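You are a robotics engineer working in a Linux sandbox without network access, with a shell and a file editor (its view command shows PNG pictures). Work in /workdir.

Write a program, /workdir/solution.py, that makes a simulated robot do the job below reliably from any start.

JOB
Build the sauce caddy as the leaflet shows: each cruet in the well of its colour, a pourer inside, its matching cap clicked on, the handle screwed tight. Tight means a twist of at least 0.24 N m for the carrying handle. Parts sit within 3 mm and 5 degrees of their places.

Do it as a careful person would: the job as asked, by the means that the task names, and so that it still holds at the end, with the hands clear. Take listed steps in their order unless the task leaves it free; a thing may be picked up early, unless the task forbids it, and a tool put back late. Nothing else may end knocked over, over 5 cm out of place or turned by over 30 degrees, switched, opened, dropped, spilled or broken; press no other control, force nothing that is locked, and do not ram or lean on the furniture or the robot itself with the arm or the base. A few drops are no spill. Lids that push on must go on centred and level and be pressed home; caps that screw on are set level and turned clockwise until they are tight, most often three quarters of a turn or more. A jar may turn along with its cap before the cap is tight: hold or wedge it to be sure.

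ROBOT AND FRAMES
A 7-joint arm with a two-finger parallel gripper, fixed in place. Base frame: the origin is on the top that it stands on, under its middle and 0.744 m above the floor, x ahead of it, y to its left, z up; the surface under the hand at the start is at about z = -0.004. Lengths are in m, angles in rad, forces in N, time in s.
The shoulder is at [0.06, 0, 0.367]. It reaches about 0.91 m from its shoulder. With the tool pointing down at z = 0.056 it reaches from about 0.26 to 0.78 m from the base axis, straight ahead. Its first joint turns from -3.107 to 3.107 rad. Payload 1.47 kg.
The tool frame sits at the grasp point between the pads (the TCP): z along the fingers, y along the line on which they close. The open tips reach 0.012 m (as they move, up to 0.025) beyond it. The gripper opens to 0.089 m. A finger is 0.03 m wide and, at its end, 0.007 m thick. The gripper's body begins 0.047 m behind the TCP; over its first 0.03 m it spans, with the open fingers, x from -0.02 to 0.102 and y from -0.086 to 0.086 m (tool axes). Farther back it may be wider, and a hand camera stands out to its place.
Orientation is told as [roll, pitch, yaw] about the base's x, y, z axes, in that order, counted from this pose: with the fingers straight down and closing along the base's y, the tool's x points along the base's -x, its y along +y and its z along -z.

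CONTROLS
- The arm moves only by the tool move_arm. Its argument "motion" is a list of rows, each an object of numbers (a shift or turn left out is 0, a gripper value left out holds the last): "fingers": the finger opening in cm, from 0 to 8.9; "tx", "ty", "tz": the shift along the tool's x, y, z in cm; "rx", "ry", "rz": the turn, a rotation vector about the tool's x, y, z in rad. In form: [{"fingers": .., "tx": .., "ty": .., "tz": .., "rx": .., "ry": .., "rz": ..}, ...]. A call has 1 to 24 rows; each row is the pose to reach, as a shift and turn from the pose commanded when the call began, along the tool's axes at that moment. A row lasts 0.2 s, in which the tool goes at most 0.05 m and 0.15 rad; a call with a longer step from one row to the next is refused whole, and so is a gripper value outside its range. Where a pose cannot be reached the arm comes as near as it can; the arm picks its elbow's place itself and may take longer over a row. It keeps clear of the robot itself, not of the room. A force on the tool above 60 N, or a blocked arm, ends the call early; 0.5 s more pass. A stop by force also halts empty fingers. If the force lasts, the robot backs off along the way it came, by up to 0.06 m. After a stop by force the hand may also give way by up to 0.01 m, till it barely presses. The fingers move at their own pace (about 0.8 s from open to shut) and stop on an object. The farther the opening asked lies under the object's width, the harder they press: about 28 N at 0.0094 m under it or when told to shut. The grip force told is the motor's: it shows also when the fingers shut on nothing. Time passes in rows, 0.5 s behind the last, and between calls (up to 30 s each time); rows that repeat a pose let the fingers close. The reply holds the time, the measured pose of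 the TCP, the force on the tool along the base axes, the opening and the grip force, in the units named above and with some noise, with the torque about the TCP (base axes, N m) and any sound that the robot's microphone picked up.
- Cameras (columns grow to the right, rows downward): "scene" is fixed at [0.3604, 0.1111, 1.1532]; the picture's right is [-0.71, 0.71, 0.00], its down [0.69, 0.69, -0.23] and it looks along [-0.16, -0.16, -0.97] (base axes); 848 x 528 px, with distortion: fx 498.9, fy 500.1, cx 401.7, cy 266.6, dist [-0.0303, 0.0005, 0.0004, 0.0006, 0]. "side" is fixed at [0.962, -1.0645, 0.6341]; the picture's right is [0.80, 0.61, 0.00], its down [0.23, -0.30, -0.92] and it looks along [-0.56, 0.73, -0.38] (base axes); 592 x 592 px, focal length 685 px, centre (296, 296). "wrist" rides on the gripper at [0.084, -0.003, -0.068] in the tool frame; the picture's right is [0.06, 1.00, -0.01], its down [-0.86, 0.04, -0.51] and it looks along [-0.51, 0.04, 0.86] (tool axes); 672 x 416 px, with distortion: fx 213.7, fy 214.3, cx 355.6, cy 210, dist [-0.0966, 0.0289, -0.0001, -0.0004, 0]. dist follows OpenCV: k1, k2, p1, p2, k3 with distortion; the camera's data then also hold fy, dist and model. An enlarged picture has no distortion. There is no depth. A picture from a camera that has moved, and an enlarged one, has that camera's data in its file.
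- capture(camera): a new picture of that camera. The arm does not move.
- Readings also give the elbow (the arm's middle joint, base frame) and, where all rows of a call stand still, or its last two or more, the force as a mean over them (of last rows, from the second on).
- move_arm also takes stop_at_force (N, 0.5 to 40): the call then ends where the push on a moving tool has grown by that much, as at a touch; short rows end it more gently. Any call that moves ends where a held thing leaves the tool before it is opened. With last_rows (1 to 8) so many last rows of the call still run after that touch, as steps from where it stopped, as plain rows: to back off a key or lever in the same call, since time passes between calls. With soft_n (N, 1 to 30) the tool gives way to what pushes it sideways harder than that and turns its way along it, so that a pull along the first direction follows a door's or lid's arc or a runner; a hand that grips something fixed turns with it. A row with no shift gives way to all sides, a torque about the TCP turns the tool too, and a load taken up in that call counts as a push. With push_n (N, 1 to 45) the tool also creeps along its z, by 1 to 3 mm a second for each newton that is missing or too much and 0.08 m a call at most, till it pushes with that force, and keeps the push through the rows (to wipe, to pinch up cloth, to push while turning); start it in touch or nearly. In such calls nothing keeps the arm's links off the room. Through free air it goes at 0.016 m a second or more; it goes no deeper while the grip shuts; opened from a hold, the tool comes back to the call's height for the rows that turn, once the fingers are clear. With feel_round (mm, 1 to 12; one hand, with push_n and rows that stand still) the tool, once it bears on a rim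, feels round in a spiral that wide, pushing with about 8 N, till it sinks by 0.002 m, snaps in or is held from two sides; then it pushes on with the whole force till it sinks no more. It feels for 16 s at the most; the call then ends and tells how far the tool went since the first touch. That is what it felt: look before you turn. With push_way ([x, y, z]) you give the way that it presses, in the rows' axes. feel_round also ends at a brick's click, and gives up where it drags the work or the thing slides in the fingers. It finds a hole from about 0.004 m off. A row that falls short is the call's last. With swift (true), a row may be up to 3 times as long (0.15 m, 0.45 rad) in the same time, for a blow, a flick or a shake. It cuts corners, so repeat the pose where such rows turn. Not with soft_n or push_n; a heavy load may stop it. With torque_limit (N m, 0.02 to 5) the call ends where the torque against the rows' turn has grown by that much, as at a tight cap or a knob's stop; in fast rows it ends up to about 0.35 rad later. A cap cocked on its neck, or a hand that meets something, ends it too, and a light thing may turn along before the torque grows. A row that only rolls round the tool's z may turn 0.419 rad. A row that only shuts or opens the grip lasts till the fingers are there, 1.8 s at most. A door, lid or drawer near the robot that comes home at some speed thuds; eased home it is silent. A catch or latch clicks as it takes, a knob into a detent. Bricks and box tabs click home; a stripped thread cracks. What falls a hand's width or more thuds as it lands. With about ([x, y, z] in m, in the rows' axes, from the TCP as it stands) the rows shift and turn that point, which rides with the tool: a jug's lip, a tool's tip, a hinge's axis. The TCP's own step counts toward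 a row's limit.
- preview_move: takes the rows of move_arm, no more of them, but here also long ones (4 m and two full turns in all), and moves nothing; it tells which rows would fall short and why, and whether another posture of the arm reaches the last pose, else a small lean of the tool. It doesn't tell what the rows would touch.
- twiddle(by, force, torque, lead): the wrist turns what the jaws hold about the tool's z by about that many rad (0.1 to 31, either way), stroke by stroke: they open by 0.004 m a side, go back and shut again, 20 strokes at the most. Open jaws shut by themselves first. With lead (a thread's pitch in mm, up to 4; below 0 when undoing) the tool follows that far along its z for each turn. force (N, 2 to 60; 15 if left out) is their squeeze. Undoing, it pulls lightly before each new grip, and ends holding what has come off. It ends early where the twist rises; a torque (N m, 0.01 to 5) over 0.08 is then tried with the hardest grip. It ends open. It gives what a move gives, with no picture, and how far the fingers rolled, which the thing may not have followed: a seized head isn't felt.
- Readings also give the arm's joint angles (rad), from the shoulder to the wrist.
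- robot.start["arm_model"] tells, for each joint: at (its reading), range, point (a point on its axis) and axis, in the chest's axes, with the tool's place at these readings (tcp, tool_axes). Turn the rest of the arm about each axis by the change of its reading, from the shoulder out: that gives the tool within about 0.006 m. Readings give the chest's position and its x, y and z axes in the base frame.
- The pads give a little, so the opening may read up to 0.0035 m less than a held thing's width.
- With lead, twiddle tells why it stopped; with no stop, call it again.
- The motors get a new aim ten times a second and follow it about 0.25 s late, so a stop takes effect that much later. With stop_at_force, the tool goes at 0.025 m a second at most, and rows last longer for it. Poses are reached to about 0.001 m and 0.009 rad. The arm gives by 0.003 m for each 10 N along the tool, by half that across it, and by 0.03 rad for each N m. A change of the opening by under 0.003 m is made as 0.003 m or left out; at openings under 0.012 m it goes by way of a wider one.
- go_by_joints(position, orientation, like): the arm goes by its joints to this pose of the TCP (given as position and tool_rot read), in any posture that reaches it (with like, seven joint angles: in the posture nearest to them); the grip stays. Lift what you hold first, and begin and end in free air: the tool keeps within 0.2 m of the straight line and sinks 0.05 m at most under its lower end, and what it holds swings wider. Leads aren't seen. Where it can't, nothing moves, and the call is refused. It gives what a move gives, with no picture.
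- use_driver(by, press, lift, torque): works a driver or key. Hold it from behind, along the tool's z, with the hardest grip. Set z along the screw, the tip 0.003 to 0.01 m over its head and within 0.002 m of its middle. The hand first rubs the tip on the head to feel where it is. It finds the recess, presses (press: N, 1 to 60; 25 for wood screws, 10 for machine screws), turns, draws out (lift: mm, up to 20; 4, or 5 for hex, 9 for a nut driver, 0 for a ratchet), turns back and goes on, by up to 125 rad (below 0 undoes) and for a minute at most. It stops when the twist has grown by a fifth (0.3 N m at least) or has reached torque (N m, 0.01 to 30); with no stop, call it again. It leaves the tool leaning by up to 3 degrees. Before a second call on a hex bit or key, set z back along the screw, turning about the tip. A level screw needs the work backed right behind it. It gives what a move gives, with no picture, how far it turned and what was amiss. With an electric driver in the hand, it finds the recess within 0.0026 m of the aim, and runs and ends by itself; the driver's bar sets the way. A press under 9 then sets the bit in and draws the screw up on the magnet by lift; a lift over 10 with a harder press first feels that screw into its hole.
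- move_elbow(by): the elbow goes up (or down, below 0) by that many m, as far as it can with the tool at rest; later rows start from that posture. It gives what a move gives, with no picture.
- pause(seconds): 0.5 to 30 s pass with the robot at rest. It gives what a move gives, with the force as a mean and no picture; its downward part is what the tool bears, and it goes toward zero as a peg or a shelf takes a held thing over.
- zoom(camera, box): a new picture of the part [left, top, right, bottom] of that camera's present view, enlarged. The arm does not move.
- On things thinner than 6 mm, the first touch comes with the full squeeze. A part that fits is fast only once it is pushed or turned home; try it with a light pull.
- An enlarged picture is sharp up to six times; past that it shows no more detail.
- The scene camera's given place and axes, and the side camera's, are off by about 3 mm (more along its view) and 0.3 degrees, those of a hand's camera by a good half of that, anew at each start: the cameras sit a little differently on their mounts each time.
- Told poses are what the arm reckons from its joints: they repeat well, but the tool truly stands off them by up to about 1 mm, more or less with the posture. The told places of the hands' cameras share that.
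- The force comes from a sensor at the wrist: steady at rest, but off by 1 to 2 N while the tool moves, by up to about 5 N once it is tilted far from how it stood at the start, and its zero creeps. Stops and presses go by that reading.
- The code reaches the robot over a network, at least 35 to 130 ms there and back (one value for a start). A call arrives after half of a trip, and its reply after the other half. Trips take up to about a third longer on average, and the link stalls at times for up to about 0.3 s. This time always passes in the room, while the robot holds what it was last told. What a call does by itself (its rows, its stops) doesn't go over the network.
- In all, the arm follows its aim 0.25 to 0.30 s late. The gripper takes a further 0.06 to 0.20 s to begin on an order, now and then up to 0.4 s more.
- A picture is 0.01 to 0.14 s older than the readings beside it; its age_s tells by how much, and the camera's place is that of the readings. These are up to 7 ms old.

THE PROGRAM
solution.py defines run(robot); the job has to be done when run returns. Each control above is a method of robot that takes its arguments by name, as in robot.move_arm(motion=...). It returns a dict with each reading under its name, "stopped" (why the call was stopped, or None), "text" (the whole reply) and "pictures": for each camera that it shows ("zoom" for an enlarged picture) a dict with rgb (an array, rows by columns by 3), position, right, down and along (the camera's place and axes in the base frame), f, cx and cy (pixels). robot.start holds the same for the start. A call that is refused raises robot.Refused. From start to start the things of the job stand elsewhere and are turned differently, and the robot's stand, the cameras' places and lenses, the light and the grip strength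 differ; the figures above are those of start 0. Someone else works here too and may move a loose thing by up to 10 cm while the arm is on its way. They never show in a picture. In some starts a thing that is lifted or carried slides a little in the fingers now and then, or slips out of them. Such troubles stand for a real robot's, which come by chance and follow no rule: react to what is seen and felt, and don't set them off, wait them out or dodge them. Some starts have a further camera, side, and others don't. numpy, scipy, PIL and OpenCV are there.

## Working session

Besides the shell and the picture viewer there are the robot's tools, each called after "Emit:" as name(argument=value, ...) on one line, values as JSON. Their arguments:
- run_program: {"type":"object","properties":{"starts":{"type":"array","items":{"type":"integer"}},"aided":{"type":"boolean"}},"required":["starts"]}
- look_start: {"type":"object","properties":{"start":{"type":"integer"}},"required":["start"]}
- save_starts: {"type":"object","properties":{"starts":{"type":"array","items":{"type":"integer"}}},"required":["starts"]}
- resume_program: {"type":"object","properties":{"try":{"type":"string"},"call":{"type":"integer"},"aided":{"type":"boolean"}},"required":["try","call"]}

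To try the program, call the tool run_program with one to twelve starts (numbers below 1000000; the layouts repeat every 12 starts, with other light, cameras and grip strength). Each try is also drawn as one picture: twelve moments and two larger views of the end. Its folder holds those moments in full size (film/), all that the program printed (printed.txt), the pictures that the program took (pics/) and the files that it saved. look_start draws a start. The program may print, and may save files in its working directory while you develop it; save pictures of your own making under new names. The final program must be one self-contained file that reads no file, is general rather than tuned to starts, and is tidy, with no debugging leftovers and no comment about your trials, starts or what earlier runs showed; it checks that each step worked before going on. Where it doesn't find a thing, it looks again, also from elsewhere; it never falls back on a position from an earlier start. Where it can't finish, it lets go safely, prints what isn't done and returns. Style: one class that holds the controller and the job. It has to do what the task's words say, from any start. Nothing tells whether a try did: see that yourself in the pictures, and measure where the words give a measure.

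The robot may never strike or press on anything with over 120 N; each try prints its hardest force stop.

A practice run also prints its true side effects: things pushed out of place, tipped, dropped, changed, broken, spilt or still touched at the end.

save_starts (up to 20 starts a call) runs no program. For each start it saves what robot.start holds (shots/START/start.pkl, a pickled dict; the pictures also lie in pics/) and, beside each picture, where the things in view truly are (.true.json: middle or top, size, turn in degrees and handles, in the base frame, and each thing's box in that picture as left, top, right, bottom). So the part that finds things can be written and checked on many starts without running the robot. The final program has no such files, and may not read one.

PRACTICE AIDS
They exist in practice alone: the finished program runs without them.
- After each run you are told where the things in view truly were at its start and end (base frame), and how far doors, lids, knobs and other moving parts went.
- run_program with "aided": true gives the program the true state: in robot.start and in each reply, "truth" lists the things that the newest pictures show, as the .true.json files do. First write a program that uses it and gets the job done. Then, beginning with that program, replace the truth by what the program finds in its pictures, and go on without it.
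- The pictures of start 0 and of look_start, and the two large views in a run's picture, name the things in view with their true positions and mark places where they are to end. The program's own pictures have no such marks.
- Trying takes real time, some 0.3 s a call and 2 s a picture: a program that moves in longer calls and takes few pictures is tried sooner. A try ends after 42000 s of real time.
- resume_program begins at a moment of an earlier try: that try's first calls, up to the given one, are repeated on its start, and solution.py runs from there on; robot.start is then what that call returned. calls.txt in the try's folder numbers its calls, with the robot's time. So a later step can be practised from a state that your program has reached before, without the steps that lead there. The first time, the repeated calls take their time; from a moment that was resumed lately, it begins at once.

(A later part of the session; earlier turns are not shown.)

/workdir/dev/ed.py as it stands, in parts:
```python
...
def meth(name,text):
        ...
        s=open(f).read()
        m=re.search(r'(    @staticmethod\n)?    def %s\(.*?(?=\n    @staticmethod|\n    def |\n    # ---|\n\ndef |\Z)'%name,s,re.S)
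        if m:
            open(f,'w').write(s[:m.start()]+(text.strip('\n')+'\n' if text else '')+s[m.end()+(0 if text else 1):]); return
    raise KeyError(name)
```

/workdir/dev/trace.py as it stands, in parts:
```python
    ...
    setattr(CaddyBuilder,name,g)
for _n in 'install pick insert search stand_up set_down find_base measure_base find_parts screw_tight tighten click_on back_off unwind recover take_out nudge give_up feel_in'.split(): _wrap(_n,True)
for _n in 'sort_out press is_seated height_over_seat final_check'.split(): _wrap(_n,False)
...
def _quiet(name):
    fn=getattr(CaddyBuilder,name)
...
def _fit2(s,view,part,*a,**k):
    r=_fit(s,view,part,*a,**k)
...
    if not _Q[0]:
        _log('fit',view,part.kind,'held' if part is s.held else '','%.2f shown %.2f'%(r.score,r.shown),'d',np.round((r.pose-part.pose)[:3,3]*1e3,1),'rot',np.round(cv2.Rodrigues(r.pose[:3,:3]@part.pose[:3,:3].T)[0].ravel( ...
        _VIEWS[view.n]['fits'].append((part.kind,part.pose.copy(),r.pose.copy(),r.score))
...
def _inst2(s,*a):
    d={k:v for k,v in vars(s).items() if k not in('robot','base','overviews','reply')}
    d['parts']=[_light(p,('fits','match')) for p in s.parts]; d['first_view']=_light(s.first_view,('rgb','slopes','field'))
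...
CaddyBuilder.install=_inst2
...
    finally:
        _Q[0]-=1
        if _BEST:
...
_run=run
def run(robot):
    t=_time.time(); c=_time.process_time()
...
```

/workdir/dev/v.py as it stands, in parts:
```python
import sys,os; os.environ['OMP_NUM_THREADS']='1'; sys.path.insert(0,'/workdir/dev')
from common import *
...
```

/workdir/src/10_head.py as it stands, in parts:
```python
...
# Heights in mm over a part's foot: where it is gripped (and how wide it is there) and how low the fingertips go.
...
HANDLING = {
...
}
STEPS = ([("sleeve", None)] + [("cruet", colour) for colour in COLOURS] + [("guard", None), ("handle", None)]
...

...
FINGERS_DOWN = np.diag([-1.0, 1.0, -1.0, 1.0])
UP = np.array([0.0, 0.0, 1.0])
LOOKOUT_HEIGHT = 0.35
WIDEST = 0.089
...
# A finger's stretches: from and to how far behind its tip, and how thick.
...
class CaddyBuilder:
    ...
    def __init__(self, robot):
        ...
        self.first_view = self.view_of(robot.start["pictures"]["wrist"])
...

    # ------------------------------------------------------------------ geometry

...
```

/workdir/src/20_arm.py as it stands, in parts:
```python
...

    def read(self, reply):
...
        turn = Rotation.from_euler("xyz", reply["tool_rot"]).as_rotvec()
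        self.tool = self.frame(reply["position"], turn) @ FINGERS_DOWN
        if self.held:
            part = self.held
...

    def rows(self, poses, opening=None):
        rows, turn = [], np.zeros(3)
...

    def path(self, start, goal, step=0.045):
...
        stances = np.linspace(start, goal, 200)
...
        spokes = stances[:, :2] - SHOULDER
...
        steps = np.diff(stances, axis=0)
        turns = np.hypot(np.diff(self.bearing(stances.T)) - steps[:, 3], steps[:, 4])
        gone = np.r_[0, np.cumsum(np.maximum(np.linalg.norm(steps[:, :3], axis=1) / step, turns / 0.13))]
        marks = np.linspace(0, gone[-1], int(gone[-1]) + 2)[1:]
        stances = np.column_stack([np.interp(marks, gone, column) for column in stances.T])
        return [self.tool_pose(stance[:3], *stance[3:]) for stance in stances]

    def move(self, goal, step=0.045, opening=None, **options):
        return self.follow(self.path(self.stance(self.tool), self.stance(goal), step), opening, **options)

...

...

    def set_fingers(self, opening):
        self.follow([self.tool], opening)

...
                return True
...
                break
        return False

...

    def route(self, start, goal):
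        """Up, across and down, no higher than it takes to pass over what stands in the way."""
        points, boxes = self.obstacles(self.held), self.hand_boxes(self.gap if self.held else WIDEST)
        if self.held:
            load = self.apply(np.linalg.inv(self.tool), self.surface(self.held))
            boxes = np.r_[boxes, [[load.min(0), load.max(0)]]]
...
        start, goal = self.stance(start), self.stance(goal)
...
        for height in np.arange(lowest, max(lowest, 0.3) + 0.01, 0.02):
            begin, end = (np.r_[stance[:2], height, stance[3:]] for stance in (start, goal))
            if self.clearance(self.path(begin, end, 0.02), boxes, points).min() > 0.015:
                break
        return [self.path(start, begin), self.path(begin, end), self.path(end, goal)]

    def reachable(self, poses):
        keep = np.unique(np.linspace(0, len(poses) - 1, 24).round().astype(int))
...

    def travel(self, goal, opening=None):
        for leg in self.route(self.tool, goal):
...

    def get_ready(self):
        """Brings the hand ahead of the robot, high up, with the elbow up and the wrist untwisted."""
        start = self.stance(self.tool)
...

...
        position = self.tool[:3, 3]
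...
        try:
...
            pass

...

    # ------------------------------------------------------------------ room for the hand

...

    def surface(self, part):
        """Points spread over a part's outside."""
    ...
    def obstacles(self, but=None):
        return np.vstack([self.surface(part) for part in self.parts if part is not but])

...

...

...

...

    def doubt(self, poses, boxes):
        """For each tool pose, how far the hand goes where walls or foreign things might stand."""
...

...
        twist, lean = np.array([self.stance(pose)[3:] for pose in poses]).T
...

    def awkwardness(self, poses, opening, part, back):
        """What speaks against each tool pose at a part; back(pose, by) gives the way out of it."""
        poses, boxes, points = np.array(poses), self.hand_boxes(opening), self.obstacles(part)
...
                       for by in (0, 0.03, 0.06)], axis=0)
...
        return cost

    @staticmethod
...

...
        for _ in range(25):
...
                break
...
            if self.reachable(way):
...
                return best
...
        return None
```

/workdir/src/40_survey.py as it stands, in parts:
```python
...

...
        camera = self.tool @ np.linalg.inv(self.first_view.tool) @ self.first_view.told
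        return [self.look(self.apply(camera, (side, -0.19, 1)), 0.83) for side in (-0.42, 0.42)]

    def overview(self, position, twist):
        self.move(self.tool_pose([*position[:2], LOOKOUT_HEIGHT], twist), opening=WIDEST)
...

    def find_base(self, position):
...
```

View /tmp/v.png

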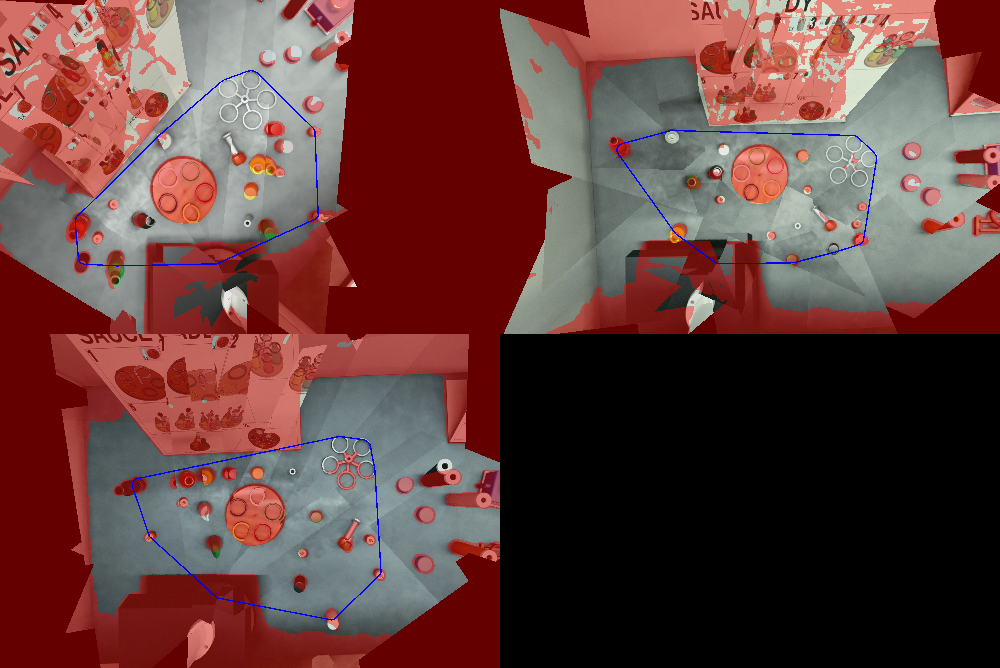

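```bash
cd /workdir && cp -r src /tmp/src_proto && python3 - <<'P'
import sys; sys.path.insert(0,'dev')
from ed import *
rep('''# seat is the height of its foot in the finished caddy; from entry above that it can touch what it goes onto.
HANDLING = {
    "sleeve": SimpleNamespace(grip=17, width=18, tips=8, seat=18, entry=56),
    "cruet": SimpleNamespace(grip=38, width=42, tips=28, seat=18, entry=7),
    "guard": SimpleNamespace(grip=12, width=22, tips=6.5, seat=44, entry=30),
    "handle": SimpleNamespace(grip=76, width=32.5, tips=62, seat=60, entry=14),
    "pourer": SimpleNamespace(grip=14, width=22.8, tips=7, seat=84, entry=10),
    "cap": SimpleNamespace(grip=23, width=32, tips=14, seat=82, entry=25),
}''','''# seat is the height of its foot in the finished caddy; from entry above that it can touch what it goes onto,
# and from guided above it, it may be let go. span (m) is how much a picture of it takes in.
HANDLING = {
    "sleeve": SimpleNamespace(grip=17, width=18, tips=8, seat=18, entry=56, guided=25, span=0.085),
    "cruet": SimpleNamespace(grip=38, width=42, tips=28, seat=18, entry=7, guided=3.5, span=0.12),
    "guard": SimpleNamespace(grip=12, width=22, tips=6.5, seat=44, entry=30, guided=10, span=0.2),
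    "handle": SimpleNamespace(grip=76, width=32.5, tips=62, seat=60, entry=14, guided=9, span=0.14),
    "pourer": SimpleNamespace(grip=14, width=22.8, tips=7, seat=84, entry=10, guided=6, span=0.085),
    "cap": SimpleNamespace(grip=23, width=32, tips=14, seat=86, entry=27, guided=4, span=0.085),
}''')
rep('''WIDEST = 0.089
''','''WIDEST = 0.089
GIVE = np.array([0.0002, 0.0002, 0.0003])  # how far the arm gives (m) for each newton
TWISTS = np.linspace(-2.85, 2.85, 39)
TIGHTENING_TWIST = 0.42  # N m; well over the 0.24 asked for, since the sensor is coarse
''')
rep('''        self.overviews = []

''','''        self.overviews, self.work_area, self.roomy_places = [], None, None
        self.tried = []

''')
meth('read','''
    def read(self, reply):
        """Takes in the readings; a part that has left the fingers interrupts whatever was under way."""
        self.reply, self.gap, self.joints = reply, reply["grip_width"], reply["joint angles"]
        self.force = np.array(reply["contact_force"])
        turn = Rotation.from_euler("xyz", reply["tool_rot"]).as_rotvec()
        self.tool = self.frame(reply["position"], turn) @ FINGERS_DOWN
        if self.held:
            part = self.held
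            part.pose = self.tool @ self.grip
            if self.gap < self.width(part.kind) - 0.007:
                self.held, part.lost = None, True
                part.pose = self.resting(part.kind, self.middle(part))
                raise InterruptedError(f"the {part.kind} slipped out of the fingers")
''')
meth('path','''
    def path(self, start, goal, step=0.045):
        """Poses a row apart between two stances, on a line that bends to keep the wrist off the shoulder."""
        stances = np.linspace(start, goal, 200)
        stances[:, 4] *= 1 - min(1, abs(goal[3] - start[3]) / 2.5) * np.sin(np.linspace(0, np.pi, 200))
        spokes = stances[:, :2] - SHOULDER
        radii = np.linalg.norm(spokes, axis=1)
        wrist = radii - 0.25 * np.sin(stances[:, 4]) * np.cos(stances[:, 3])
        stances[:, :2] += spokes * (np.maximum(min(wrist[0], wrist[-1], 0.3) - wrist, 0) / radii)[:, None]
        steps = np.diff(stances, axis=0)
        turns = np.hypot(np.diff(self.bearing(stances.T)) - steps[:, 3], steps[:, 4])
        gone = np.r_[0, np.cumsum(np.maximum(np.linalg.norm(steps[:, :3], axis=1) / step, turns / 0.13))]
        marks = np.linspace(0, gone[-1], int(gone[-1]) + 2)[1:]
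        stances = np.column_stack([np.interp(marks, gone, column) for column in stances.T])
        return [self.tool_pose(stance[:3], *stance[3:]) for stance in stances]
''')
meth('set_fingers','''
    def go(self, goal, step=0.045, opening=None, **options):
        """A move that has to arrive."""
        if not self.move(goal, step, opening, **options):
            self.follow([self.tool] * 3)
            raise InterruptedError("the hand did not get where it was sent")

    def roll(self, by, step=0.4, **options):
        """Turns the hand about its own axis, clockwise as seen from behind it."""
        angles = np.linspace(0, by, int(abs(by) / step) + 2)[1:]
        return self.follow([self.tool @ self.frame(turn=angle * UP) for angle in angles], **options)

    def set_fingers(self, opening):
        self.follow([self.tool], opening)

    def press(self, force):
        """Bears straight down in small steps, up to a force, and tells whether something snapped in."""
        start = self.tool[:3, 3].copy()
        while self.force[2] < force and start[2] - self.tool[2, 3] < 0.007:
            aside = (start - self.tool[:3, 3] + GIVE * self.force)[:2]
            arrived = self.follow([self.frame([*aside, -0.002]) @ self.tool])
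            if re.search(r"heard:.*(snap|click)", self.reply["text"]):
                return True
            if not arrived:
                break
        return False

    def ease_off(self):
        """Takes the push off the hand, so that it doesn't spring when the fingers open."""
        self.follow([self.frame(GIVE * self.force) @ self.tool])
''')
meth('route','''
    def route(self, start, goal):
        """Up, across and down, no higher than it takes to pass over what stands in the way."""
        points, boxes = self.obstacles(self.held), self.hand_boxes(self.gap if self.held else WIDEST)
        if self.held:
            load = self.apply(np.linalg.inv(self.tool), self.surface(self.held))
            boxes = np.r_[boxes, [[load.min(0), load.max(0)]]]
        hanging = -min((self.corners(boxes) @ pose[2, :3]).min() for pose in (start, goal))
        start, goal = self.stance(start), self.stance(goal)
        lowest = max(start[2], goal[2], self.table + 0.1 + hanging)
        for height in np.arange(lowest, max(lowest, 0.3) + 0.01, 0.02):
            begin, end = (np.r_[stance[:2], height, stance[3:]] for stance in (start, goal))
            if self.clearance(self.path(begin, end, 0.02), boxes, points).min() > 0.015:
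                break
        return [self.path(start, begin), self.path(begin, end), self.path(end, goal)]
''')
meth('travel','''
    def travel(self, goal, opening=None):
        for leg in self.route(self.tool, goal):
            if abs(leg[-1] - self.tool).max() > 0.01:
                self.go(leg[-1], opening=opening)
''')
meth('get_ready','''
    def get_ready(self):
        """Brings the hand ahead of the robot, high up, with the elbow up and the wrist untwisted."""
        start = self.stance(self.tool)
        start[3] = self.joints[6] + self.wrap(start[3] - self.joints[6])
        high = np.r_[start[:2], LOOKOUT_HEIGHT, start[3:]]
        self.follow(self.path(start, high) + self.path(high, np.array([0.36, 0, LOOKOUT_HEIGHT, 0, 0])), WIDEST)
        self.unwind(0.0)
''')
meth('unwind','''
    def unwind(self, twist):
        """Takes the posture with the elbow over the line to the hand, if the arm can."""
        position = self.tool[:3, 3]
        orientation = Rotation.from_matrix((self.tool_pose(position, twist) @ FINGERS_DOWN)[:3, :3]).as_euler("xyz")
        like = [float(self.bearing(position)), -0.3, 0.0, 2.4, 0.0, 1.1, float(twist)]
        try:
            self.read(self.robot.go_by_joints(position=position.tolist(), orientation=orientation.tolist(), like=like))
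        except self.robot.Refused:
            pass

    def keep_posture(self):
        """Unwinds the arm at a roomy place when its elbow has wandered or its wrist has flipped."""
        twist, lean = self.stance(self.tool)[3:]
        if max(abs(self.joints[2]), abs(self.joints[4])) > 0.9 + abs(lean) or self.joints[5] < 0:
            self.travel(self.tool_pose([*self.roomy_place(self.tool[:2, 3]), 0.3], twist))
            self.unwind(np.clip(twist, -2.5, 2.5))
''')
rep('''    def surface(self, part):''','''    @staticmethod
    def corners(boxes):
        return (boxes[:, :1] + CORNERS * (boxes[:, 1:] - boxes[:, :1])).reshape(-1, 3)

    def surface(self, part):''')
meth('doubt','''
    def beyond_work_area(self, points):
        return (points[..., :2] @ self.work_area[:, :2].T + self.work_area[:, 2]).max(-1)

    def seen_free(self, points):
        """Which of a (rows, columns, 3) array of points have bare table behind them in some overview."""
        return np.any([self.in_sight(view, points) & (self.sample(view.bare, self.project(view, points)) > 0.5)
                       for view in self.overviews], axis=0)

    def roomy_place(self, near):
        return self.roomy_places[np.linalg.norm(self.roomy_places - near[:2], axis=1).argmin()]

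    def doubt(self, poses, boxes):
        """For each tool pose, how far the hand goes where walls or foreign things might stand."""
        corners = self.corners(boxes) @ np.swapaxes(poses[:, :3, :3], 1, 2) + poses[:, None, :3, 3]
        bulk = corners[:, -32:]
        sunk = (corners[..., 2].min(1) < self.table + 0.001) | (bulk[..., 2].min(1) < self.table + 0.008)
        return (0.25 * (~self.seen_free(bulk) & (bulk[..., 2] < 0.2)).sum(1) + np.where(sunk, np.inf, 0)
                + 40 * np.maximum(self.beyond_work_area(bulk).max(1) - 0.05, 0))

    def strain(self, poses):
        """For each tool pose, how much the arm has to fold up, stretch or twist."""
        twist, lean = np.array([self.stance(pose)[3:] for pose in poses]).T
        axes = poses[:, :3, 2]
        wrists = poses[:, :3, 3] - 0.247 * axes - [*SHOULDER, SHOULDER_HEIGHT]
        to_elbow = 0.29 * UP - wrists
        to_elbow /= np.linalg.norm(to_elbow, axis=1, keepdims=True)
        offsets = to_elbow - axes * (to_elbow * axes).sum(1, keepdims=True)
        reach = np.linalg.norm(wrists + 0.076 * offsets / np.linalg.norm(offsets, axis=1, keepdims=True), axis=1)
        outward = np.sin(lean) * np.cos(twist) - np.linalg.norm(wrists[:, :2], axis=1)
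        folded, stretched, twisted = np.maximum(0.2 - reach, 0), np.maximum(reach - 0.6, 0), abs(twist) - 2.4
        return (60 * folded + 100 * np.maximum(folded - 0.03, 0) + 60 * stretched + 15 * np.maximum(outward, 0)
                + 4 * abs(lean) + 0.05 * abs(twist) + np.where(twisted > 0.5, np.inf, 2 * np.maximum(twisted, 0)))
''')
rep('''SHOULDER = np.array([0.06, 0.0])
''','''SHOULDER, SHOULDER_HEIGHT = np.array([0.06, 0.0]), 0.367
''')
meth('awkwardness','''
    def awkwardness(self, poses, opening, part, back):
        """What speaks against each tool pose at a part; back(pose, by) gives the way out of it."""
        poses, boxes, points = np.array(poses), self.hand_boxes(opening), self.obstacles(part)
        cost = self.doubt(poses, boxes) + self.strain(poses)
        for pose in self.tried:
            cost += self.likeness(poses, pose)
        possible = np.isfinite(cost)
        room = np.min([self.clearance([back(pose, by) for pose in poses[possible]], boxes, points)
                       for by in (0, 0.03, 0.06)], axis=0)
        cost[possible] += np.where(room < 0.001, np.inf, 5 * np.maximum(1 - room / 0.02, 0) ** 2)
        return cost

    @staticmethod
    def likeness(poses, pose):
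        return np.exp(-(((poses - pose) * [1, 1, 1, 20]) ** 2).sum((1, 2)) / 0.3)
''')
meth('best_pose','''
    def best_pose(self, poses, cost, back, hover):
        """The index of the cheapest tool pose that the arm can reach, coming from hover (m) away."""
        poses, cost = np.array(poses), np.array(cost)
        for _ in range(25):
            best = cost.argmin()
            if not np.isfinite(cost[best]):
                break
            over = back(poses[best], hover)
            way = sum(self.route(self.tool, over), []) + self.path(self.stance(over), self.stance(poses[best]), 0.02)
            if self.reachable(way):
                self.tried.append(poses[best])
                return best
            cost += 1.5 * self.likeness(poses, poses[best])
            cost[best] = np.inf
        return None
''')
rep('''((0.28, -1.2, 0), (0.16, -2.2, 0), (0.1, -1, 0), (0.13, 0, -0.4),
                                          (0.13, 1.2, 0.4), (0.1, 2.2, 0), (0.28, 1.5, 0))''','''((0.28, -1.2, 0), (0.16, -2.2, 0.3), (0.1, -1, 0), (0.13, 0, -0.4),
                                          (0.16, 1, 0), (0.1, 2.2, 0.3), (0.28, 1.5, 0))''')
rep('base.seat = None\n','base.colour, base.seat, base.lost, base.paint = None, None, False, paints\n')
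rep('part.colour = part.seat = None\n','part.colour, part.seat, part.lost = None, None, False\n')
rep('''"""Notes the area over which the kit lies and, in each overview, what looks like bare table."""
        self.work_area = ConvexHull(np.r_[self.obstacles()[:, :2], [SHOULDER]]).equations
''','''"""Notes the area over which the kit lies, where in it the hand has room, and what looks like bare table."""
        self.work_area = ConvexHull(np.r_[self.obstacles()[:, :2], [SHOULDER]]).equations
        places = np.array([SHOULDER + radius * np.array([np.cos(angle), np.sin(angle)])
                           for radius in np.arange(0.31, 0.53, 0.035) for angle in np.arange(-2, 2, 0.035 / radius)])
        beyond = self.beyond_work_area(places)
        self.roomy_places = places[beyond <= max(-0.05, np.sort(beyond)[15])]
''')
P
cat > src/50_job.py <<'EOF'
    # ------------------------------------------------------------------ keeping track of parts

    def width(self, kind):
        return HANDLING[kind].width * self.scale * 1e-3

    def look_at(self, part):
        return self.look(self.middle(part), 0.22 if part is self.base else HANDLING[part.kind].span)

    def note_pose(self, part, pose):
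        """Takes over a measured pose; what sits on the base goes with it."""
        part.pose, part.lost = pose, False
        for rider in self.parts:
            if rider.seat is not None:
                rider.pose = self.base.pose @ rider.seat

    def confirm(self, part, search=0.012):
        """Measures a part where it should be; if it isn't there, it counts as lost."""
        view = self.look_at(part)
        turns = (0, 0.12, -0.12, 0.24, -0.24) if part is self.base else (0,)
        seen = max((self.fit(view, self.posed(part, part.pose @ self.frame(turn=turn * UP)), search,
                             others=self.others(part)) for turn in turns), key=lambda fit: fit.score)
        if seen.score < PLAIN[part.kind]:
            part.lost = True
            raise InterruptedError(f"the {part.kind} is not where it was")
        self.note_pose(part, seen.pose)

    @staticmethod
    def posed(part, pose):
        return SimpleNamespace(**{**vars(part), "pose": pose})

    def others(self, part):
        return [other for other in self.parts if other is not part and not other.lost]

    def is_same(self, part, seen):
        """Whether a sighting can be the part: plain enough, on a free spot and of its colour."""
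        beside = [other for other in self.others(part) if other.seat is None and other is not self.held]
        if seen.score < PLAIN[part.kind] or any(self.overlap(seen, other) for other in beside):
            return False
        if part.kind not in ("cruet", "cap"):
            return True
        paint = np.nanmedian([self.paint(fit.match.view, fit) for fit in seen.fits], axis=0)
        return part is min((other for other in self.parts if other.kind == part.kind),
                           key=lambda other: np.linalg.norm(other.paint - paint))

    def turned_by_colours(self, seen):
        """The pose of a sighted base that has each well's colour where it was on the base before."""
        paints = [np.nanmedian([self.paint(fit.match.view, fit, well) for fit in seen.fits], axis=0)
                  for well in range(5)]
        fifths = np.argmin([np.nansum((np.roll(paints, -k, axis=0) - self.base.paint) ** 2) for k in range(5)])
        return seen.pose @ self.frame(turn=fifths * FIFTH * UP)

    def search(self, part):
        """Looks for a lost part, first round its last place and then all over the table."""
        around, views = self.middle(part), []
        around[2] = self.table + 0.02
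        outer = self.roomy_places[np.argsort(self.bearing(self.roomy_places.T))[[0, -1]]]
        for place, radius in [(self.roomy_place(around), 0.17)] + [(place, 0.7) for place in outer]:
            for twist in np.array([2.4, 0.8, -0.8, -2.4]) * (np.sign(self.stance(self.tool)[3]) or 1):
                self.travel(self.tool_pose([*place, 0.25 if radius < 0.2 else LOOKOUT_HEIGHT], twist),
                            None if self.held else WIDEST)
                views += [self.look(around, 0.3)] if radius < 0.2 else self.look_wide()
            for seen in self.sightings(views, part.kind, RESTS[part.kind], around, radius, 6, self.others(part)):
                if self.is_same(part, seen):
                    self.note_pose(part, self.turned_by_colours(seen) if part is self.base else seen.pose)
                    return
        raise RuntimeError(f"the {part.kind} was lost and not found again")

    # ------------------------------------------------------------------ picking up

    def grips(self, part):
        """Tool poses in which the fingers can close on a part, grouped by how it then sits in the hand."""
        spec, unit, axis = HANDLING[part.kind], self.scale * 1e-3, part.pose[:3, 2]
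        point, lowest = self.apply(part.pose, spec.grip * unit * UP), self.surface(part)[:, 2].min() + 0.0025
        if axis[2] > 0.9:
            lowest = part.pose[2, 3] + spec.tips * unit
            leans = (0,) if part.kind == "guard" else (0, 0.2, -0.2, 0.4, -0.4, 0.6)
            ways = [(TWISTS, lean, 0.009 * np.clip(2 * lean, -1, 1)) for lean in leans]
        elif axis[2] < -0.9:
            point = self.middle(part)
            ways = [(TWISTS, 0.95, 0.007), (TWISTS, -0.45, -0.002)]
        else:
            twist = self.bearing(point) - np.arctan2(axis[1], axis[0])
            ways = [([self.wrap(twist + turn)], lean, aside) for turn, aside in ((0, 0.004), (np.pi, -0.004))
                    for lean in (-0.45, -0.35, -0.2, -0.1, 0, 0.2, 0.45, 0.8)]
        groups = []
        for twists, lean, aside in ways:
            depth = min(0.014, (point[2] - lowest - 0.015 * abs(np.sin(lean)) + aside * np.sin(lean)) / np.cos(lean))
            pad = self.frame((aside, 0, depth - self.tip_reach(self.width(part.kind))))
            if depth > 0.002:
                groups.append([self.tool_pose(point, twist, lean) @ pad for twist in twists])
        return groups

    def onward_cost(self, part, grip, seat):
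        """What it takes to get a part from a grip to its seat, if need be by way of the table."""
        return min(self.seatings(part, grip, seat)[1].min(), DETOUR + 8 * abs(self.setting_lean(part, grip)[1])
                   + 2 * abs(self.upright_lean(grip)))

    def pick(self, part, seat):
        """Takes a part up in a grip that suits its seat, looking at it twice on the way."""
        opening = self.width(part.kind) + 0.018
        groups = self.grips(part)
        cost = [self.awkwardness(poses, opening, part, self.backed)
                + self.onward_cost(part, np.linalg.inv(poses[0]) @ part.pose, seat) for poses in groups]
        poses = sum(groups, [])
        best = self.best_pose(poses, np.concatenate(cost), self.backed, 0.1)
        if best is None:
            raise RuntimeError(f"the {part.kind} is out of reach")
        to_tool = np.linalg.inv(poses[best])
        hand = np.linalg.inv(part.pose) @ poses[best]
        clear = self.tip_reach(opening) - self.apply(to_tool, self.surface(part))[:, 2].min()
        self.travel(self.backed(poses[best], 0.1), opening)
        self.confirm(part)
        self.go(self.backed(part.pose @ hand, clear + 0.015), 0.02, opening, stop_at_force=8)
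        self.confirm(part, 0.004)
        self.go(part.pose @ hand, 0.01, stop_at_force=8)
        self.grasp(part)
        self.held, self.grip = part, np.linalg.inv(self.tool) @ part.pose
        self.grip[1, 3] = 0
        self.go(self.raised(self.tool, 0.02), 0.01)
        self.go(self.backed(self.tool, 0.08), 0.03)
        self.check_grip(self.look_at(part))

    def grasp(self, part):
        width = self.width(part.kind)
        self.set_fingers(width - 0.01)
        if abs(self.gap + 0.001 - width) > 0.005:
            self.set_fingers(max(self.gap, width) + 0.015)
            raise InterruptedError(f"the fingers missed the {part.kind}")

    def check_grip(self, view):
        """Measures how the part sits between the fingers, where it may have slid or swung."""
        part = self.held
        pad = self.apply(self.grip, HANDLING[part.kind].grip * self.scale * 1e-3 * UP)
        swung = [self.frame(pad, (0, swing, 0)) @ self.frame(-pad) @ self.grip for swing in np.arange(-0.3, 0.31, 0.03)]
        trials = np.vstack([self.raised(self.tool, -slide) @ swung for slide in np.arange(-0.002, 0.016, 0.0007)])
        seen = max((self.fit(view, part, 0.002, rise=0.002, tilt=0.03, trials=start, level=0.0005)
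                    for start in (part.pose[None], trials)), key=lambda fit: fit.score)
        if seen.score > PLAIN[part.kind]:
            part.pose, self.grip = seen.pose, np.linalg.inv(self.tool) @ seen.pose

    def let_go(self, spare):
        self.held = None
        self.ease_off()
        self.set_fingers(self.gap + spare)

    # ------------------------------------------------------------------ putting down

    @staticmethod
    def upright_lean(grip):
        """The tool's lean at which a part in this grip is upright."""
        return np.arctan2(grip[0, 2], -grip[2, 2])

    def holding_at(self, grip, foot, twist, lean=None):
        """The tool pose that has a gripped part's foot at a point; without a lean the part is upright."""
        pose = self.tool_pose(foot, twist, self.upright_lean(grip) if lean is None else lean)
        return self.frame(foot - (pose @ grip)[:3, 3]) @ pose

    def setting_lean(self, part, grip):
        """The lean at which to set a part on the table, and the tilt at which it will rest: 0 if it can stand."""
        slack = 0.0 if part.kind in ("handle", "guard") else 0.28
        upright = self.upright_lean(grip)
        tilt = 0.0 if -0.45 - slack < upright < 1.25 + slack / 2 else np.sign(upright) * np.pi / 2
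        level = upright - tilt
        return np.clip(np.clip(level, -0.35, 0.8), level - slack, level + slack), tilt

    def set_down(self):
        """Sets the held part on a free piece of the table, from where it can be taken in a better grip."""
        part = self.held
        lean, tilt = self.setting_lean(part, self.grip)
        spots = np.column_stack([self.roomy_places, np.full(len(self.roomy_places), self.table)])
        room = np.linalg.norm(self.obstacles(part)[:, :2] - spots[:, None, :2], axis=2).min(1)
        room *= self.seen_free(spots[:, None] + (CORNERS - 0.5) * [0.03, 0.03, 0]).mean(1)
        options = [(spot, twist) for spot in spots[np.argsort(-room)[:8]]
                   for twist in ((-1.57, 1.57) if tilt else TWISTS[::2])]

        def touching(spot, twist):
            pose = self.holding_at(self.grip, spot, twist, lean)
            points = self.surface(self.posed(part, pose @ self.grip))
            return self.frame(spot - [*points[:, :2].mean(0), points[:, 2].min()]) @ pose

        poses = [touching(*option) for option in options]
        best = self.best_pose(poses, self.awkwardness(poses, self.gap + 0.025, part, self.raised), self.raised, 0.06)
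        if best is None:
            raise RuntimeError(f"there is no room to set the {part.kind} down")
        self.travel(self.raised(poses[best], 0.06))
        self.check_grip(self.look_at(part))
        lean, tilt = self.setting_lean(part, self.grip)
        self.go(self.raised(touching(*options[best]), 0.015), 0.02, stop_at_force=6)
        self.move(self.raised(self.tool, -0.022), 0.002, stop_at_force=4)
        self.let_go(0.025)
        heading = np.arctan2(part.pose[1, 2], part.pose[0, 2])
        part.pose = self.resting(part.kind, self.middle(part) if tilt else part.pose[:3, 3], heading, abs(tilt))
        self.go(self.raised(self.backed(self.tool, 0.04), 0.05), 0.02)

    def seat_of(self, kind, colour):
        """Where a part belongs, in the frame of the caddy's base."""
        return self.frame(np.array([*self.wells.get(colour, (0, 0)), HANDLING[kind].seat]) * self.scale * 1e-3)

    def guard_skew(self, pose):
        turn = self.base.pose[:3, :3].T @ pose[:3, :3]
        return self.wrap(np.arctan2(turn[1, 0], turn[0, 0]), FIFTH)

    def seatings(self, part, grip, seat):
        """The tool poses that have a gripped part in its seat, and what speaks against each."""
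        foot, twists = (self.base.pose @ seat)[:3, 3], TWISTS
        if part.kind == "guard":
            twists = self.guard_skew(self.holding_at(grip, foot, 0) @ grip) + FIFTH * np.arange(-2, 3)
        poses = [self.holding_at(grip, foot, twist) for twist in twists]
        if not -0.55 < self.upright_lean(grip) < (1.3 if part.kind == "handle" else 0.75):
            return poses, np.full(len(poses), np.inf)
        return poses, self.awkwardness(poses, self.width(part.kind) + 0.012, part, self.raised)

    def aim(self, seat):
        """Measures the caddy and the grip from just over a seat, and gives the tool pose that seats the part."""
        part = self.held
        self.confirm(self.base)
        foot = (self.base.pose @ seat)[:3, 3]
        twist = self.stance(self.frame(foot - self.tool[:3, 3]) @ self.tool)[3]
        below = [other for other in self.parts if other.kind in ("cruet", "pourer") and other.seat is not None
                 and np.linalg.norm((other.seat - seat)[:2, 3]) < 0.005]
        view = self.look((self.middle(part) + foot) / 2, 0.1) if below else self.look_at(part)
        self.check_grip(view)
        if below:
            seen = self.fit(view, max(below, key=lambda other: other.seat[2, 3]), 0.002, others=self.parts)
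            if seen.score > PLAIN[seen.kind]:
                foot[:2] = seen.pose[:2, 3]
        if part.kind == "guard":
            twist += self.guard_skew(self.holding_at(self.grip, foot, twist) @ self.grip)
        return self.holding_at(self.grip, foot, twist)

    def insert(self, seat, may_detour):
        """Lowers the held part into its seat and tells whether it did; from a poor grip it only sets it down."""
        part, unit = self.held, self.scale * 1e-3
        spec = HANDLING[part.kind]
        hover = max(spec.entry + 25, 120 - spec.seat) * unit
        poses, cost = self.seatings(part, self.grip, seat)
        cost += [0.05 * abs(self.stance(pose) - self.stance(self.tool))[3] for pose in poses]
        best = self.best_pose(poses, np.where(may_detour & (cost > DETOUR + 2), np.inf, cost), self.raised, hover)
        if best is None:
            self.set_down()
            return False
        self.travel(self.raised(poses[best], hover))
        pose = self.aim(seat)
        self.go(self.raised(pose, hover - 0.008), 0.01)
        self.go(self.raised(pose, (spec.entry + 4) * unit), 0.02, stop_at_force=6)
        for force in (5, 8):
            self.move(self.raised(pose, -0.004), 0.003, stop_at_force=force)
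            self.log("SHORT", part.kind, (self.tool - pose)[:3, 3] * 1e3, self.force)
            if self.tool[2, 3] - pose[2, 3] < min(spec.guided, 9) * unit:
                return True
        if self.tool[2, 3] - pose[2, 3] > spec.guided * unit:
            self.follow([self.tool] * 3, push_n=10, feel_round=4, push_way=(-self.tool[2, :3]).tolist())
            self.log("FELT", part.kind, (self.tool - pose)[:3, 3] * 1e3, self.force)
        if self.tool[2, 3] - pose[2, 3] > spec.guided * unit:
            raise InterruptedError(f"the {part.kind} did not go in")
        return True

    def check_seated(self, part, seat, proud=0.0):
        """Makes sure by eye that a part sits in its seat, or at most proud (m) over it."""
        self.confirm(self.base)
        part.pose = self.base.pose @ seat @ self.frame(turn=(part.kind == "guard") * self.guard_skew(part.pose) * UP)
        trials = np.array([self.raised(part.pose, by) for by in np.arange(-0.002, 0.012 + proud, 0.0007)])
        seen = self.fit(self.look_at(part), part, 0.002, rise=0.003, tilt=0.03, level=0.0007, others=self.parts,
                        trials=trials)
        self.log("SEATED", part.kind, seen.score, (seen.pose - part.pose)[:3, 3] * 1e3, np.arccos(seen.pose[2, 2]))
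        if seen.score < PLAIN[part.kind] - 0.15:
            part.lost = True
            raise InterruptedError(f"the {part.kind} is not in its seat")
        if seen.pose[2, 3] - part.pose[2, 3] > proud + 0.004 or seen.pose[2, 2] < np.cos(0.12):
            part.pose = seen.pose
            raise InterruptedError(f"the {part.kind} sits proud or askew")
        part.seat = seat

    # ------------------------------------------------------------------ fastening

    def screw_tight(self, handle):
        """Turns the handle down its post, stroke by stroke, until it is tight."""
        unit, opening = self.scale * 1e-3, self.width("handle") + 0.02
        height = (HANDLING["handle"].tips + 4) * unit + self.tip_reach(self.width("handle"))
        self.travel(self.tool_pose(handle.pose[:3, 3] + (height + 0.05) * UP, -STROKE / 2), opening)
        self.confirm(self.base)
        for _ in range(14):
            self.go(self.tool_pose(handle.pose[:3, 3] + height * UP, self.stance(self.tool)[3]), 0.01, stop_at_force=8)
            self.grasp(handle)
            if not self.roll(STROKE, 0.12, push_n=4, torque_limit=0.1) and self.tighten():
                break
            self.let_go(0.02)
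            self.roll(-STROKE / 2 - self.joints[6])
        else:
            raise RuntimeError("the handle did not get tight")
        self.let_go(0.02)
        self.go(self.raised(self.tool, 0.06), 0.02)

    def tighten(self):
        """Pins the caddy to the table by its handle, turns on slowly and tells whether the twist came up."""
        self.press(17)
        twists = []
        while len(twists) < 24 and self.joints[6] < 3.0:
            self.roll(0.025)
            twists.append(self.reply["moment"][2])
            if len(twists) >= 3 and np.median(twists[-3:]) >= TIGHTENING_TWIST:
                return True
            if len(twists) >= 8 and np.median(twists[-3:]) < 0.08:
                break
            self.press(14)
        return len(twists) >= 5 and np.sort(twists)[-5] > 0.33

    def click_on(self, cap):
        """Presses on a cap's top with the shut fingertips and tells whether it snapped on."""
        top = self.apply(cap.pose, self.length("cap") * UP)
        twist, lean = self.stance(self.tool)[3:]
        pose = self.tool_pose(top, twist, lean) @ self.frame((np.clip(0.1 * lean, -0.012, 0.012), 0, -self.tip_reach(0)))
        self.go(self.raised(self.tool, 0.04), 0.02)
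        self.set_fingers(0.0)
        self.go(self.raised(pose, 0.012), 0.02)
        self.move(self.raised(pose, -0.008), 0.003, stop_at_force=4)
        return self.press(48)

    # ------------------------------------------------------------------ the job

    def install(self, kind, colour):
        """Does one step of the leaflet; after an upset it backs off, looks for what is lost and tries again."""
        seat = self.seat_of(kind, colour)
        part = min((part for part in self.parts if part.kind == kind and part.seat is None
                    and part.colour in (None, colour)),
                   key=lambda part: np.linalg.norm((part.pose - self.base.pose)[:2, 3]))
        self.tried = []
        for attempt in range(10):
            try:
                for other in self.parts:
                    if other.lost:
                        self.search(other)
                if part.seat is None and not self.put_in(part, seat, attempt < 3):
                    continue
                if kind == "handle":
                    self.keep_posture()
                    self.screw_tight(part)
                return
            except InterruptedError as upset:
                print(f"Trying again: {upset}.")
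                self.back_off()
        raise RuntimeError(f"the {kind} could not be put in")

    def put_in(self, part, seat, may_detour):
        """Brings a part to its seat and tells whether it got there, rather than only to a better spot."""
        if not self.held:
            self.keep_posture()
            self.pick(part, seat)
        if not self.insert(seat, may_detour):
            return False
        fast = part.kind != "cap" or self.press(44)
        self.let_go(0.012)
        fast = fast or self.click_on(part)
        if self.stance(self.tool)[4] > 0.8:
            self.go(self.backed(self.tool, 0.04), 0.02)
        self.go(self.raised(self.tool, max(0.06, self.table + 0.16 - self.tool[2, 3])), 0.02)
        self.check_seated(part, seat, 0.007 * (part.kind == "handle"))
        if not fast:
            part.seat = None
            raise InterruptedError("the cap did not click")
        return True

    def back_off(self):
        """Lifts the hand clear of the work."""
        try:
            self.move(self.raised(self.tool, np.clip(self.table + 0.24 - self.tool[2, 3], 0, 0.07)), 0.02)
        except InterruptedError as upset:
            print(f"While backing off, {upset}.")

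    def give_up(self):
        """Leaves what the hand holds on the table, or else on whatever is under it."""
        try:
            if self.held:
                self.back_off()
                self.set_down()
        except (RuntimeError, InterruptedError, self.robot.Refused):
            if self.held:
                self.held = None
                self.move(self.raised(self.tool, self.table + 0.03 - self.tool[2, 3]), 0.01, stop_at_force=4)
                self.let_go(0.02)

    def build(self):
        to_do = list(STEPS)
        try:
            self.get_ready()
            self.measure_base()
            self.find_parts()
            while to_do:
                self.install(*to_do[0])
                to_do.pop(0)
            print("The caddy is built.")
        except (RuntimeError, self.robot.Refused) as trouble:
            self.give_up()
            print(f"Stopped: {trouble}. Not done:", ", ".join(f"{colour or 'the'} {kind}" for kind, colour in to_do))
        self.back_off()


def run(robot):
    CaddyBuilder(robot).build()
EOF
python3 - <<'P'
s=open('/workdir/dev/trace.py').read()
s=s.replace("screw tighten press_home","screw_tight tighten click_on back_off unwind").replace("check_base check_grip is_seated","press is_seated")
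s=s.replace("_run=run\n","""_print=print
def print(*a,**k):
    if 'file' not in k: _log('PRINT',*a)
    _print(*a,**k)
_bp=CaddyBuilder.best_pose
def _bp2(s,poses,cost,*a):
    r=_bp(s,poses,cost,*a); _log('POSE',None if r is None else poses[r],'cost',np.min(cost),None if r is None else cost[r]); return r
CaddyBuilder.best_pose=_bp2
_cf=CaddyBuilder.confirm
def _cf2(s,part,*a):
    old=part.pose.copy(); _Q[0]+=1; _BEST.clear()
    try: _cf(s,part,*a)
    finally:
        _Q[0]-=1
        if _BEST:
            v,r=max(_BEST,key=lambda e:e[1].score); _VIEWS[v.n]['fits'].append((part.kind,old,r.pose.copy(),r.score))
            _log('confirm',v,part.kind,'%.2f shown %.2f'%(r.score,r.shown),'d',np.round((r.pose-old)[:3,3]*1e3,1),'yaw %.3f'%cv2.Rodrigues(r.pose[:3,:3]@old[:3,:3].T)[0].ravel()[2])
CaddyBuilder.confirm=_cf2
_run=run
""").replace("best_pose sort_out","sort_out").replace("_Q=[0]\n","_Q=[0]; _BEST=[]\n").replace("    if not _Q[0]:\n","    _BEST.append((view,r)); del _BEST[:-8]\n    if not _Q[0]:\n")
open('/workdir/dev/trace.py','w').write(s)
P
python3 - <<'P'
import sys; sys.path.insert(0,'/workdir/dev')
from ed import *
meth('overview','''
    def look_wide(self):
        """Two pictures that together cover the table on one side of the hand."""
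        camera = self.tool @ np.linalg.inv(self.first_view.tool) @ self.first_view.told
        return [self.look(self.apply(camera, (side, -0.19, 1)), 0.83) for side in (-0.42, 0.42)]

    def overview(self, position, twist):
        self.move(self.tool_pose([*position[:2], LOOKOUT_HEIGHT], twist), opening=WIDEST)
        return self.look_wide()
''')
rep('''TIGHTENING_TWIST =''','''DETOUR = 12.0  # the awkwardness from which it pays to set a part down and grip it anew
STROKE = 1.5 * np.pi
TIGHTENING_TWIST =''')
rep('''np.vstack([self.surface(part) for part in self.parts if part is not but])''','''np.vstack([self.surface(part) for part in self.parts if part is not but])''')
P
dev/build.sh
```

```text
1386 lines
```

```bash
cd /workdir && python3 - <<'P'
import sys; sys.path.insert(0,'/workdir/dev')
from ed import *
rep('STROKE = 1.5 * np.pi\n','FACET = np.pi / 4  # the handle\'s head has eight sides\nSTROKE, WOUND_BACK = 5 * FACET, -2.3\n')
rep('(height + 0.05) * UP, -STROKE / 2), opening)','(height + 0.05) * UP, WOUND_BACK), opening)')
rep('self.roll(-STROKE / 2 - self.joints[6])','self.roll(FACET * round((WOUND_BACK - self.joints[6]) / FACET))')
P
dev/build.sh
```

```text
1387 lines
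```

Emit:
run_program(starts=[2,6,0])

```text
start 2: the program ran to its end; ended at 1151 s after 737 calls; force stops 0; side effects: none; picture: runs/014_start2/film.png
truly, at the start (base frame, m): round caddy base middle [0.311, -0.114, 0.036], turned -99.0 degrees; steel sleeve middle [0.435, -0.227, 0.012], turned -29.0 degrees; five-ring guard middle [0.472, -0.394, 0.007], turned -62.0 degrees; white cruet middle [0.328, 0.039, 0.037], turned -116.0 degrees; pourer middle [0.135, -0.48, 0.013], turned -58.0 degrees; black cruet middle [0.399, 0.235, 0.037], turned 7.0 degrees; pourer middle [0.349, 0.101, 0.013], turned -21.0 degrees; yellow cruet middle [0.425, 0.03, 0.037], turned 143.0 degrees; pourer middle [0.236, -0.453, 0.013], turned 144.0 degrees; red cruet middle [0.417, 0.094, 0.037], turned -34.0 degrees; pourer middle [0.195, -0.26, 0.013], turned -170.0 degrees; green cruet middle [0.227, 0.01, 0.037], turned -36.0 degrees; pourer middle [0.25, 0.196, 0.013], turned 74.0 degrees; carrying handle middle [0.25, -0.396, 0.015], turned -30.0 degrees; white cruet cap middle [0.008, -0.341, 0.015], turned -89.0 degrees; black cruet cap middle [0.111, -0.247, 0.015], turned 134.0 degrees
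truly, at the end (base frame, m): round caddy base middle [0.307, -0.112, 0.036], turned -98.0 degrees; steel sleeve middle [0.307, -0.111, 0.03], turned -106.0 degrees; five-ring guard middle [0.307, -0.117, 0.05], turned -171.0 degrees; white cruet middle [0.364, -0.12, 0.054], turned -76.0 degrees; pourer middle [0.364, -0.12, 0.096], turned -109.0 degrees; black cruet middle [0.333, -0.061, 0.054], turned 78.0 degrees; yellow cruet middle [0.265, -0.071, 0.054], turned -42.0 degrees; pourer middle [0.333, -0.06, 0.096], turned 135.0 degrees; red cruet middle [0.256, -0.137, 0.054], turned -138.0 degrees; pourer middle [0.315, -0.169, 0.096], turned 153.0 degrees; green cruet middle [0.315, -0.168, 0.054], turned -115.0 degrees; pourer middle [0.265, -0.071, 0.096], turned 116.0 degrees; carrying handle middle [0.307, -0.112, 0.103], turned -4.0 degrees; white cruet cap middle [0.008, -0.341, 0.015], turned -89.0 degrees; black cruet cap middle [0.333, -0.061, 0.1], turned -13.0 degrees; yellow cruet cap middle [0.265, -0.071, 0.1], turned -23.0 degrees
Trying again: the cruet is not where it was.
Trying again: the handle slipped out of the fingers.
Trying again: the base is not where it was.
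Trying again: the hand did not get where it was sent.
Trying again: the base is not where it was.
Trying again: the hand did not get where it was sent.
Trying again: the cap is not where it was.
Stopped: the cap was lost and not found again. Not done: black cap, white cap

start 6: the program ran to its end; ended at 941 s after 684 calls; force stops 0; side effects: none; picture: runs/014_start6/film.png
truly, at the start (base frame, m): round caddy base middle [0.305, -0.252, 0.03], turned -104.0 degrees; steel sleeve middle [0.39, -0.388, 0.006], turned -179.0 degrees; five-ring guard middle [0.391, -0.528, 0.001], turned 27.0 degrees; white cruet middle [0.32, -0.074, 0.032], turned -45.0 degrees; pourer middle [0.138, -0.23, 0.007], turned -56.0 degrees; black cruet middle [0.404, 0.182, 0.032], turned 98.0 degrees; pourer middle [0.459, -0.279, 0.007], turned -100.0 degrees; yellow cruet middle [0.321, -0.005, 0.032], turned 96.0 degrees; pourer middle [0.234, 0.126, 0.007], turned 84.0 degrees; red cruet middle [0.426, -0.192, 0.032], turned -161.0 degrees; pourer middle [0.086, -0.466, 0.007], turned 122.0 degrees; green cruet middle [0.391, 0.009, 0.032], turned -80.0 degrees; pourer middle [0.328, -0.389, 0.007], turned 110.0 degrees; carrying handle middle [0.039, -0.583, 0.009], turned 105.0 degrees; white cruet cap middle [0.454, -0.021, 0.009], turned 98.0 degrees; black cruet cap middle [0.433, -0.406, 0.009], turned -65.0 degrees
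truly, at the end (base frame, m): round caddy base middle [0.306, -0.251, 0.03], turned -104.0 degrees; steel sleeve middle [0.306, -0.251, 0.024], turned 157.0 degrees; five-ring guard middle [0.301, -0.253, 0.046], turned 112.0 degrees; white cruet middle [0.364, -0.266, 0.05], turned -157.0 degrees; pourer middle [0.268, -0.207, 0.094], turned -32.0 degrees; black cruet middle [0.337, -0.2, 0.05], turned -146.0 degrees; pourer middle [0.251, -0.274, 0.094], turned -148.0 degrees; yellow cruet middle [0.268, -0.206, 0.05], turned 132.0 degrees; pourer middle [0.364, -0.267, 0.094], turned 169.0 degrees; red cruet middle [0.251, -0.274, 0.05], turned -171.0 degrees; pourer middle [0.336, -0.2, 0.094], turned -117.0 degrees; green cruet middle [0.311, -0.311, 0.05], turned -176.0 degrees; pourer middle [0.311, -0.312, 0.094], turned 115.0 degrees; carrying handle middle [0.306, -0.251, 0.1], turned -28.0 degrees; white cruet cap middle [0.364, -0.266, 0.098], turned -44.0 degrees; black cruet cap middle [0.337, -0.2, 0.098], turned -112.0 degrees
Trying again: the handle is not where it was.
Trying again: the handle is not where it was.
Trying again: the fingers missed the cap.
Trying again: the cap is not where it was.
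The caddy is built.

start 0: the program ran to its end; ended at 854 s after 542 calls; force stops 0; side effects: none; picture: runs/014_start0/film.png
truly, at the start (base frame, m): round caddy base middle [0.284, 0.102, 0.036], turned -37.0 degrees; steel sleeve middle [0.2, -0.094, 0.01], turned 53.0 degrees; five-ring guard middle [0.554, -0.08, 0.005], turned -34.0 degrees; white cruet middle [0.433, 0.156, 0.037], turned -173.0 degrees; pourer middle [0.457, -0.282, 0.012], turned 0.0 degrees; black cruet middle [0.194, 0.233, 0.037], turned 27.0 degrees; pourer middle [0.339, -0.179, 0.012], turned 40.0 degrees; yellow cruet middle [0.366, -0.124, 0.037], turned -26.0 degrees; pourer middle [0.144, 0.356, 0.012], turned -15.0 degrees; red cruet middle [0.186, 0.404, 0.037], turned 67.0 degrees; pourer middle [0.238, 0.312, 0.012], turned -26.0 degrees; green cruet middle [0.077, 0.302, 0.037], turned 16.0 degrees; pourer middle [0.207, -0.292, 0.012], turned 141.0 degrees; carrying handle middle [0.407, -0.05, 0.014], turned 32.0 degrees; white cruet cap middle [0.416, -0.19, 0.014], turned -23.0 degrees; black cruet cap middle [0.077, 0.4, 0.014], turned -94.0 degrees
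truly, at the end (base frame, m): round caddy base middle [0.283, 0.1, 0.036], turned -39.0 degrees; steel sleeve middle [0.283, 0.101, 0.03], turned 4.0 degrees; five-ring guard middle [0.287, 0.105, 0.052], turned -38.0 degrees; white cruet middle [0.323, 0.15, 0.057], turned 74.0 degrees; pourer middle [0.322, 0.15, 0.103], turned 31.0 degrees; black cruet middle [0.249, 0.153, 0.057], turned 159.0 degrees; pourer middle [0.282, 0.037, 0.103], turned -21.0 degrees; yellow cruet middle [0.222, 0.084, 0.057], turned -140.0 degrees; pourer middle [0.222, 0.084, 0.103], turned -21.0 degrees; red cruet middle [0.281, 0.037, 0.057], turned 97.0 degrees; pourer middle [0.343, 0.077, 0.103], turned 128.0 degrees; green cruet middle [0.343, 0.078, 0.057], turned 13.0 degrees; pourer middle [0.248, 0.153, 0.103], turned 173.0 degrees; carrying handle middle [0.283, 0.1, 0.11], turned -161.0 degrees; white cruet cap middle [0.416, -0.19, 0.014], turned -23.0 degrees; black cruet cap middle [0.077, 0.4, 0.014], turned -94.0 degrees
Trying again: the pourer is not where it was.
Trying again: the base is not where it was.
Trying again: the hand did not get where it was sent.
Trying again: the cap is not where it was.
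Stopped: the cap was lost and not found again. Not done: green cap, red cap, yellow cap, black cap, white cap
```

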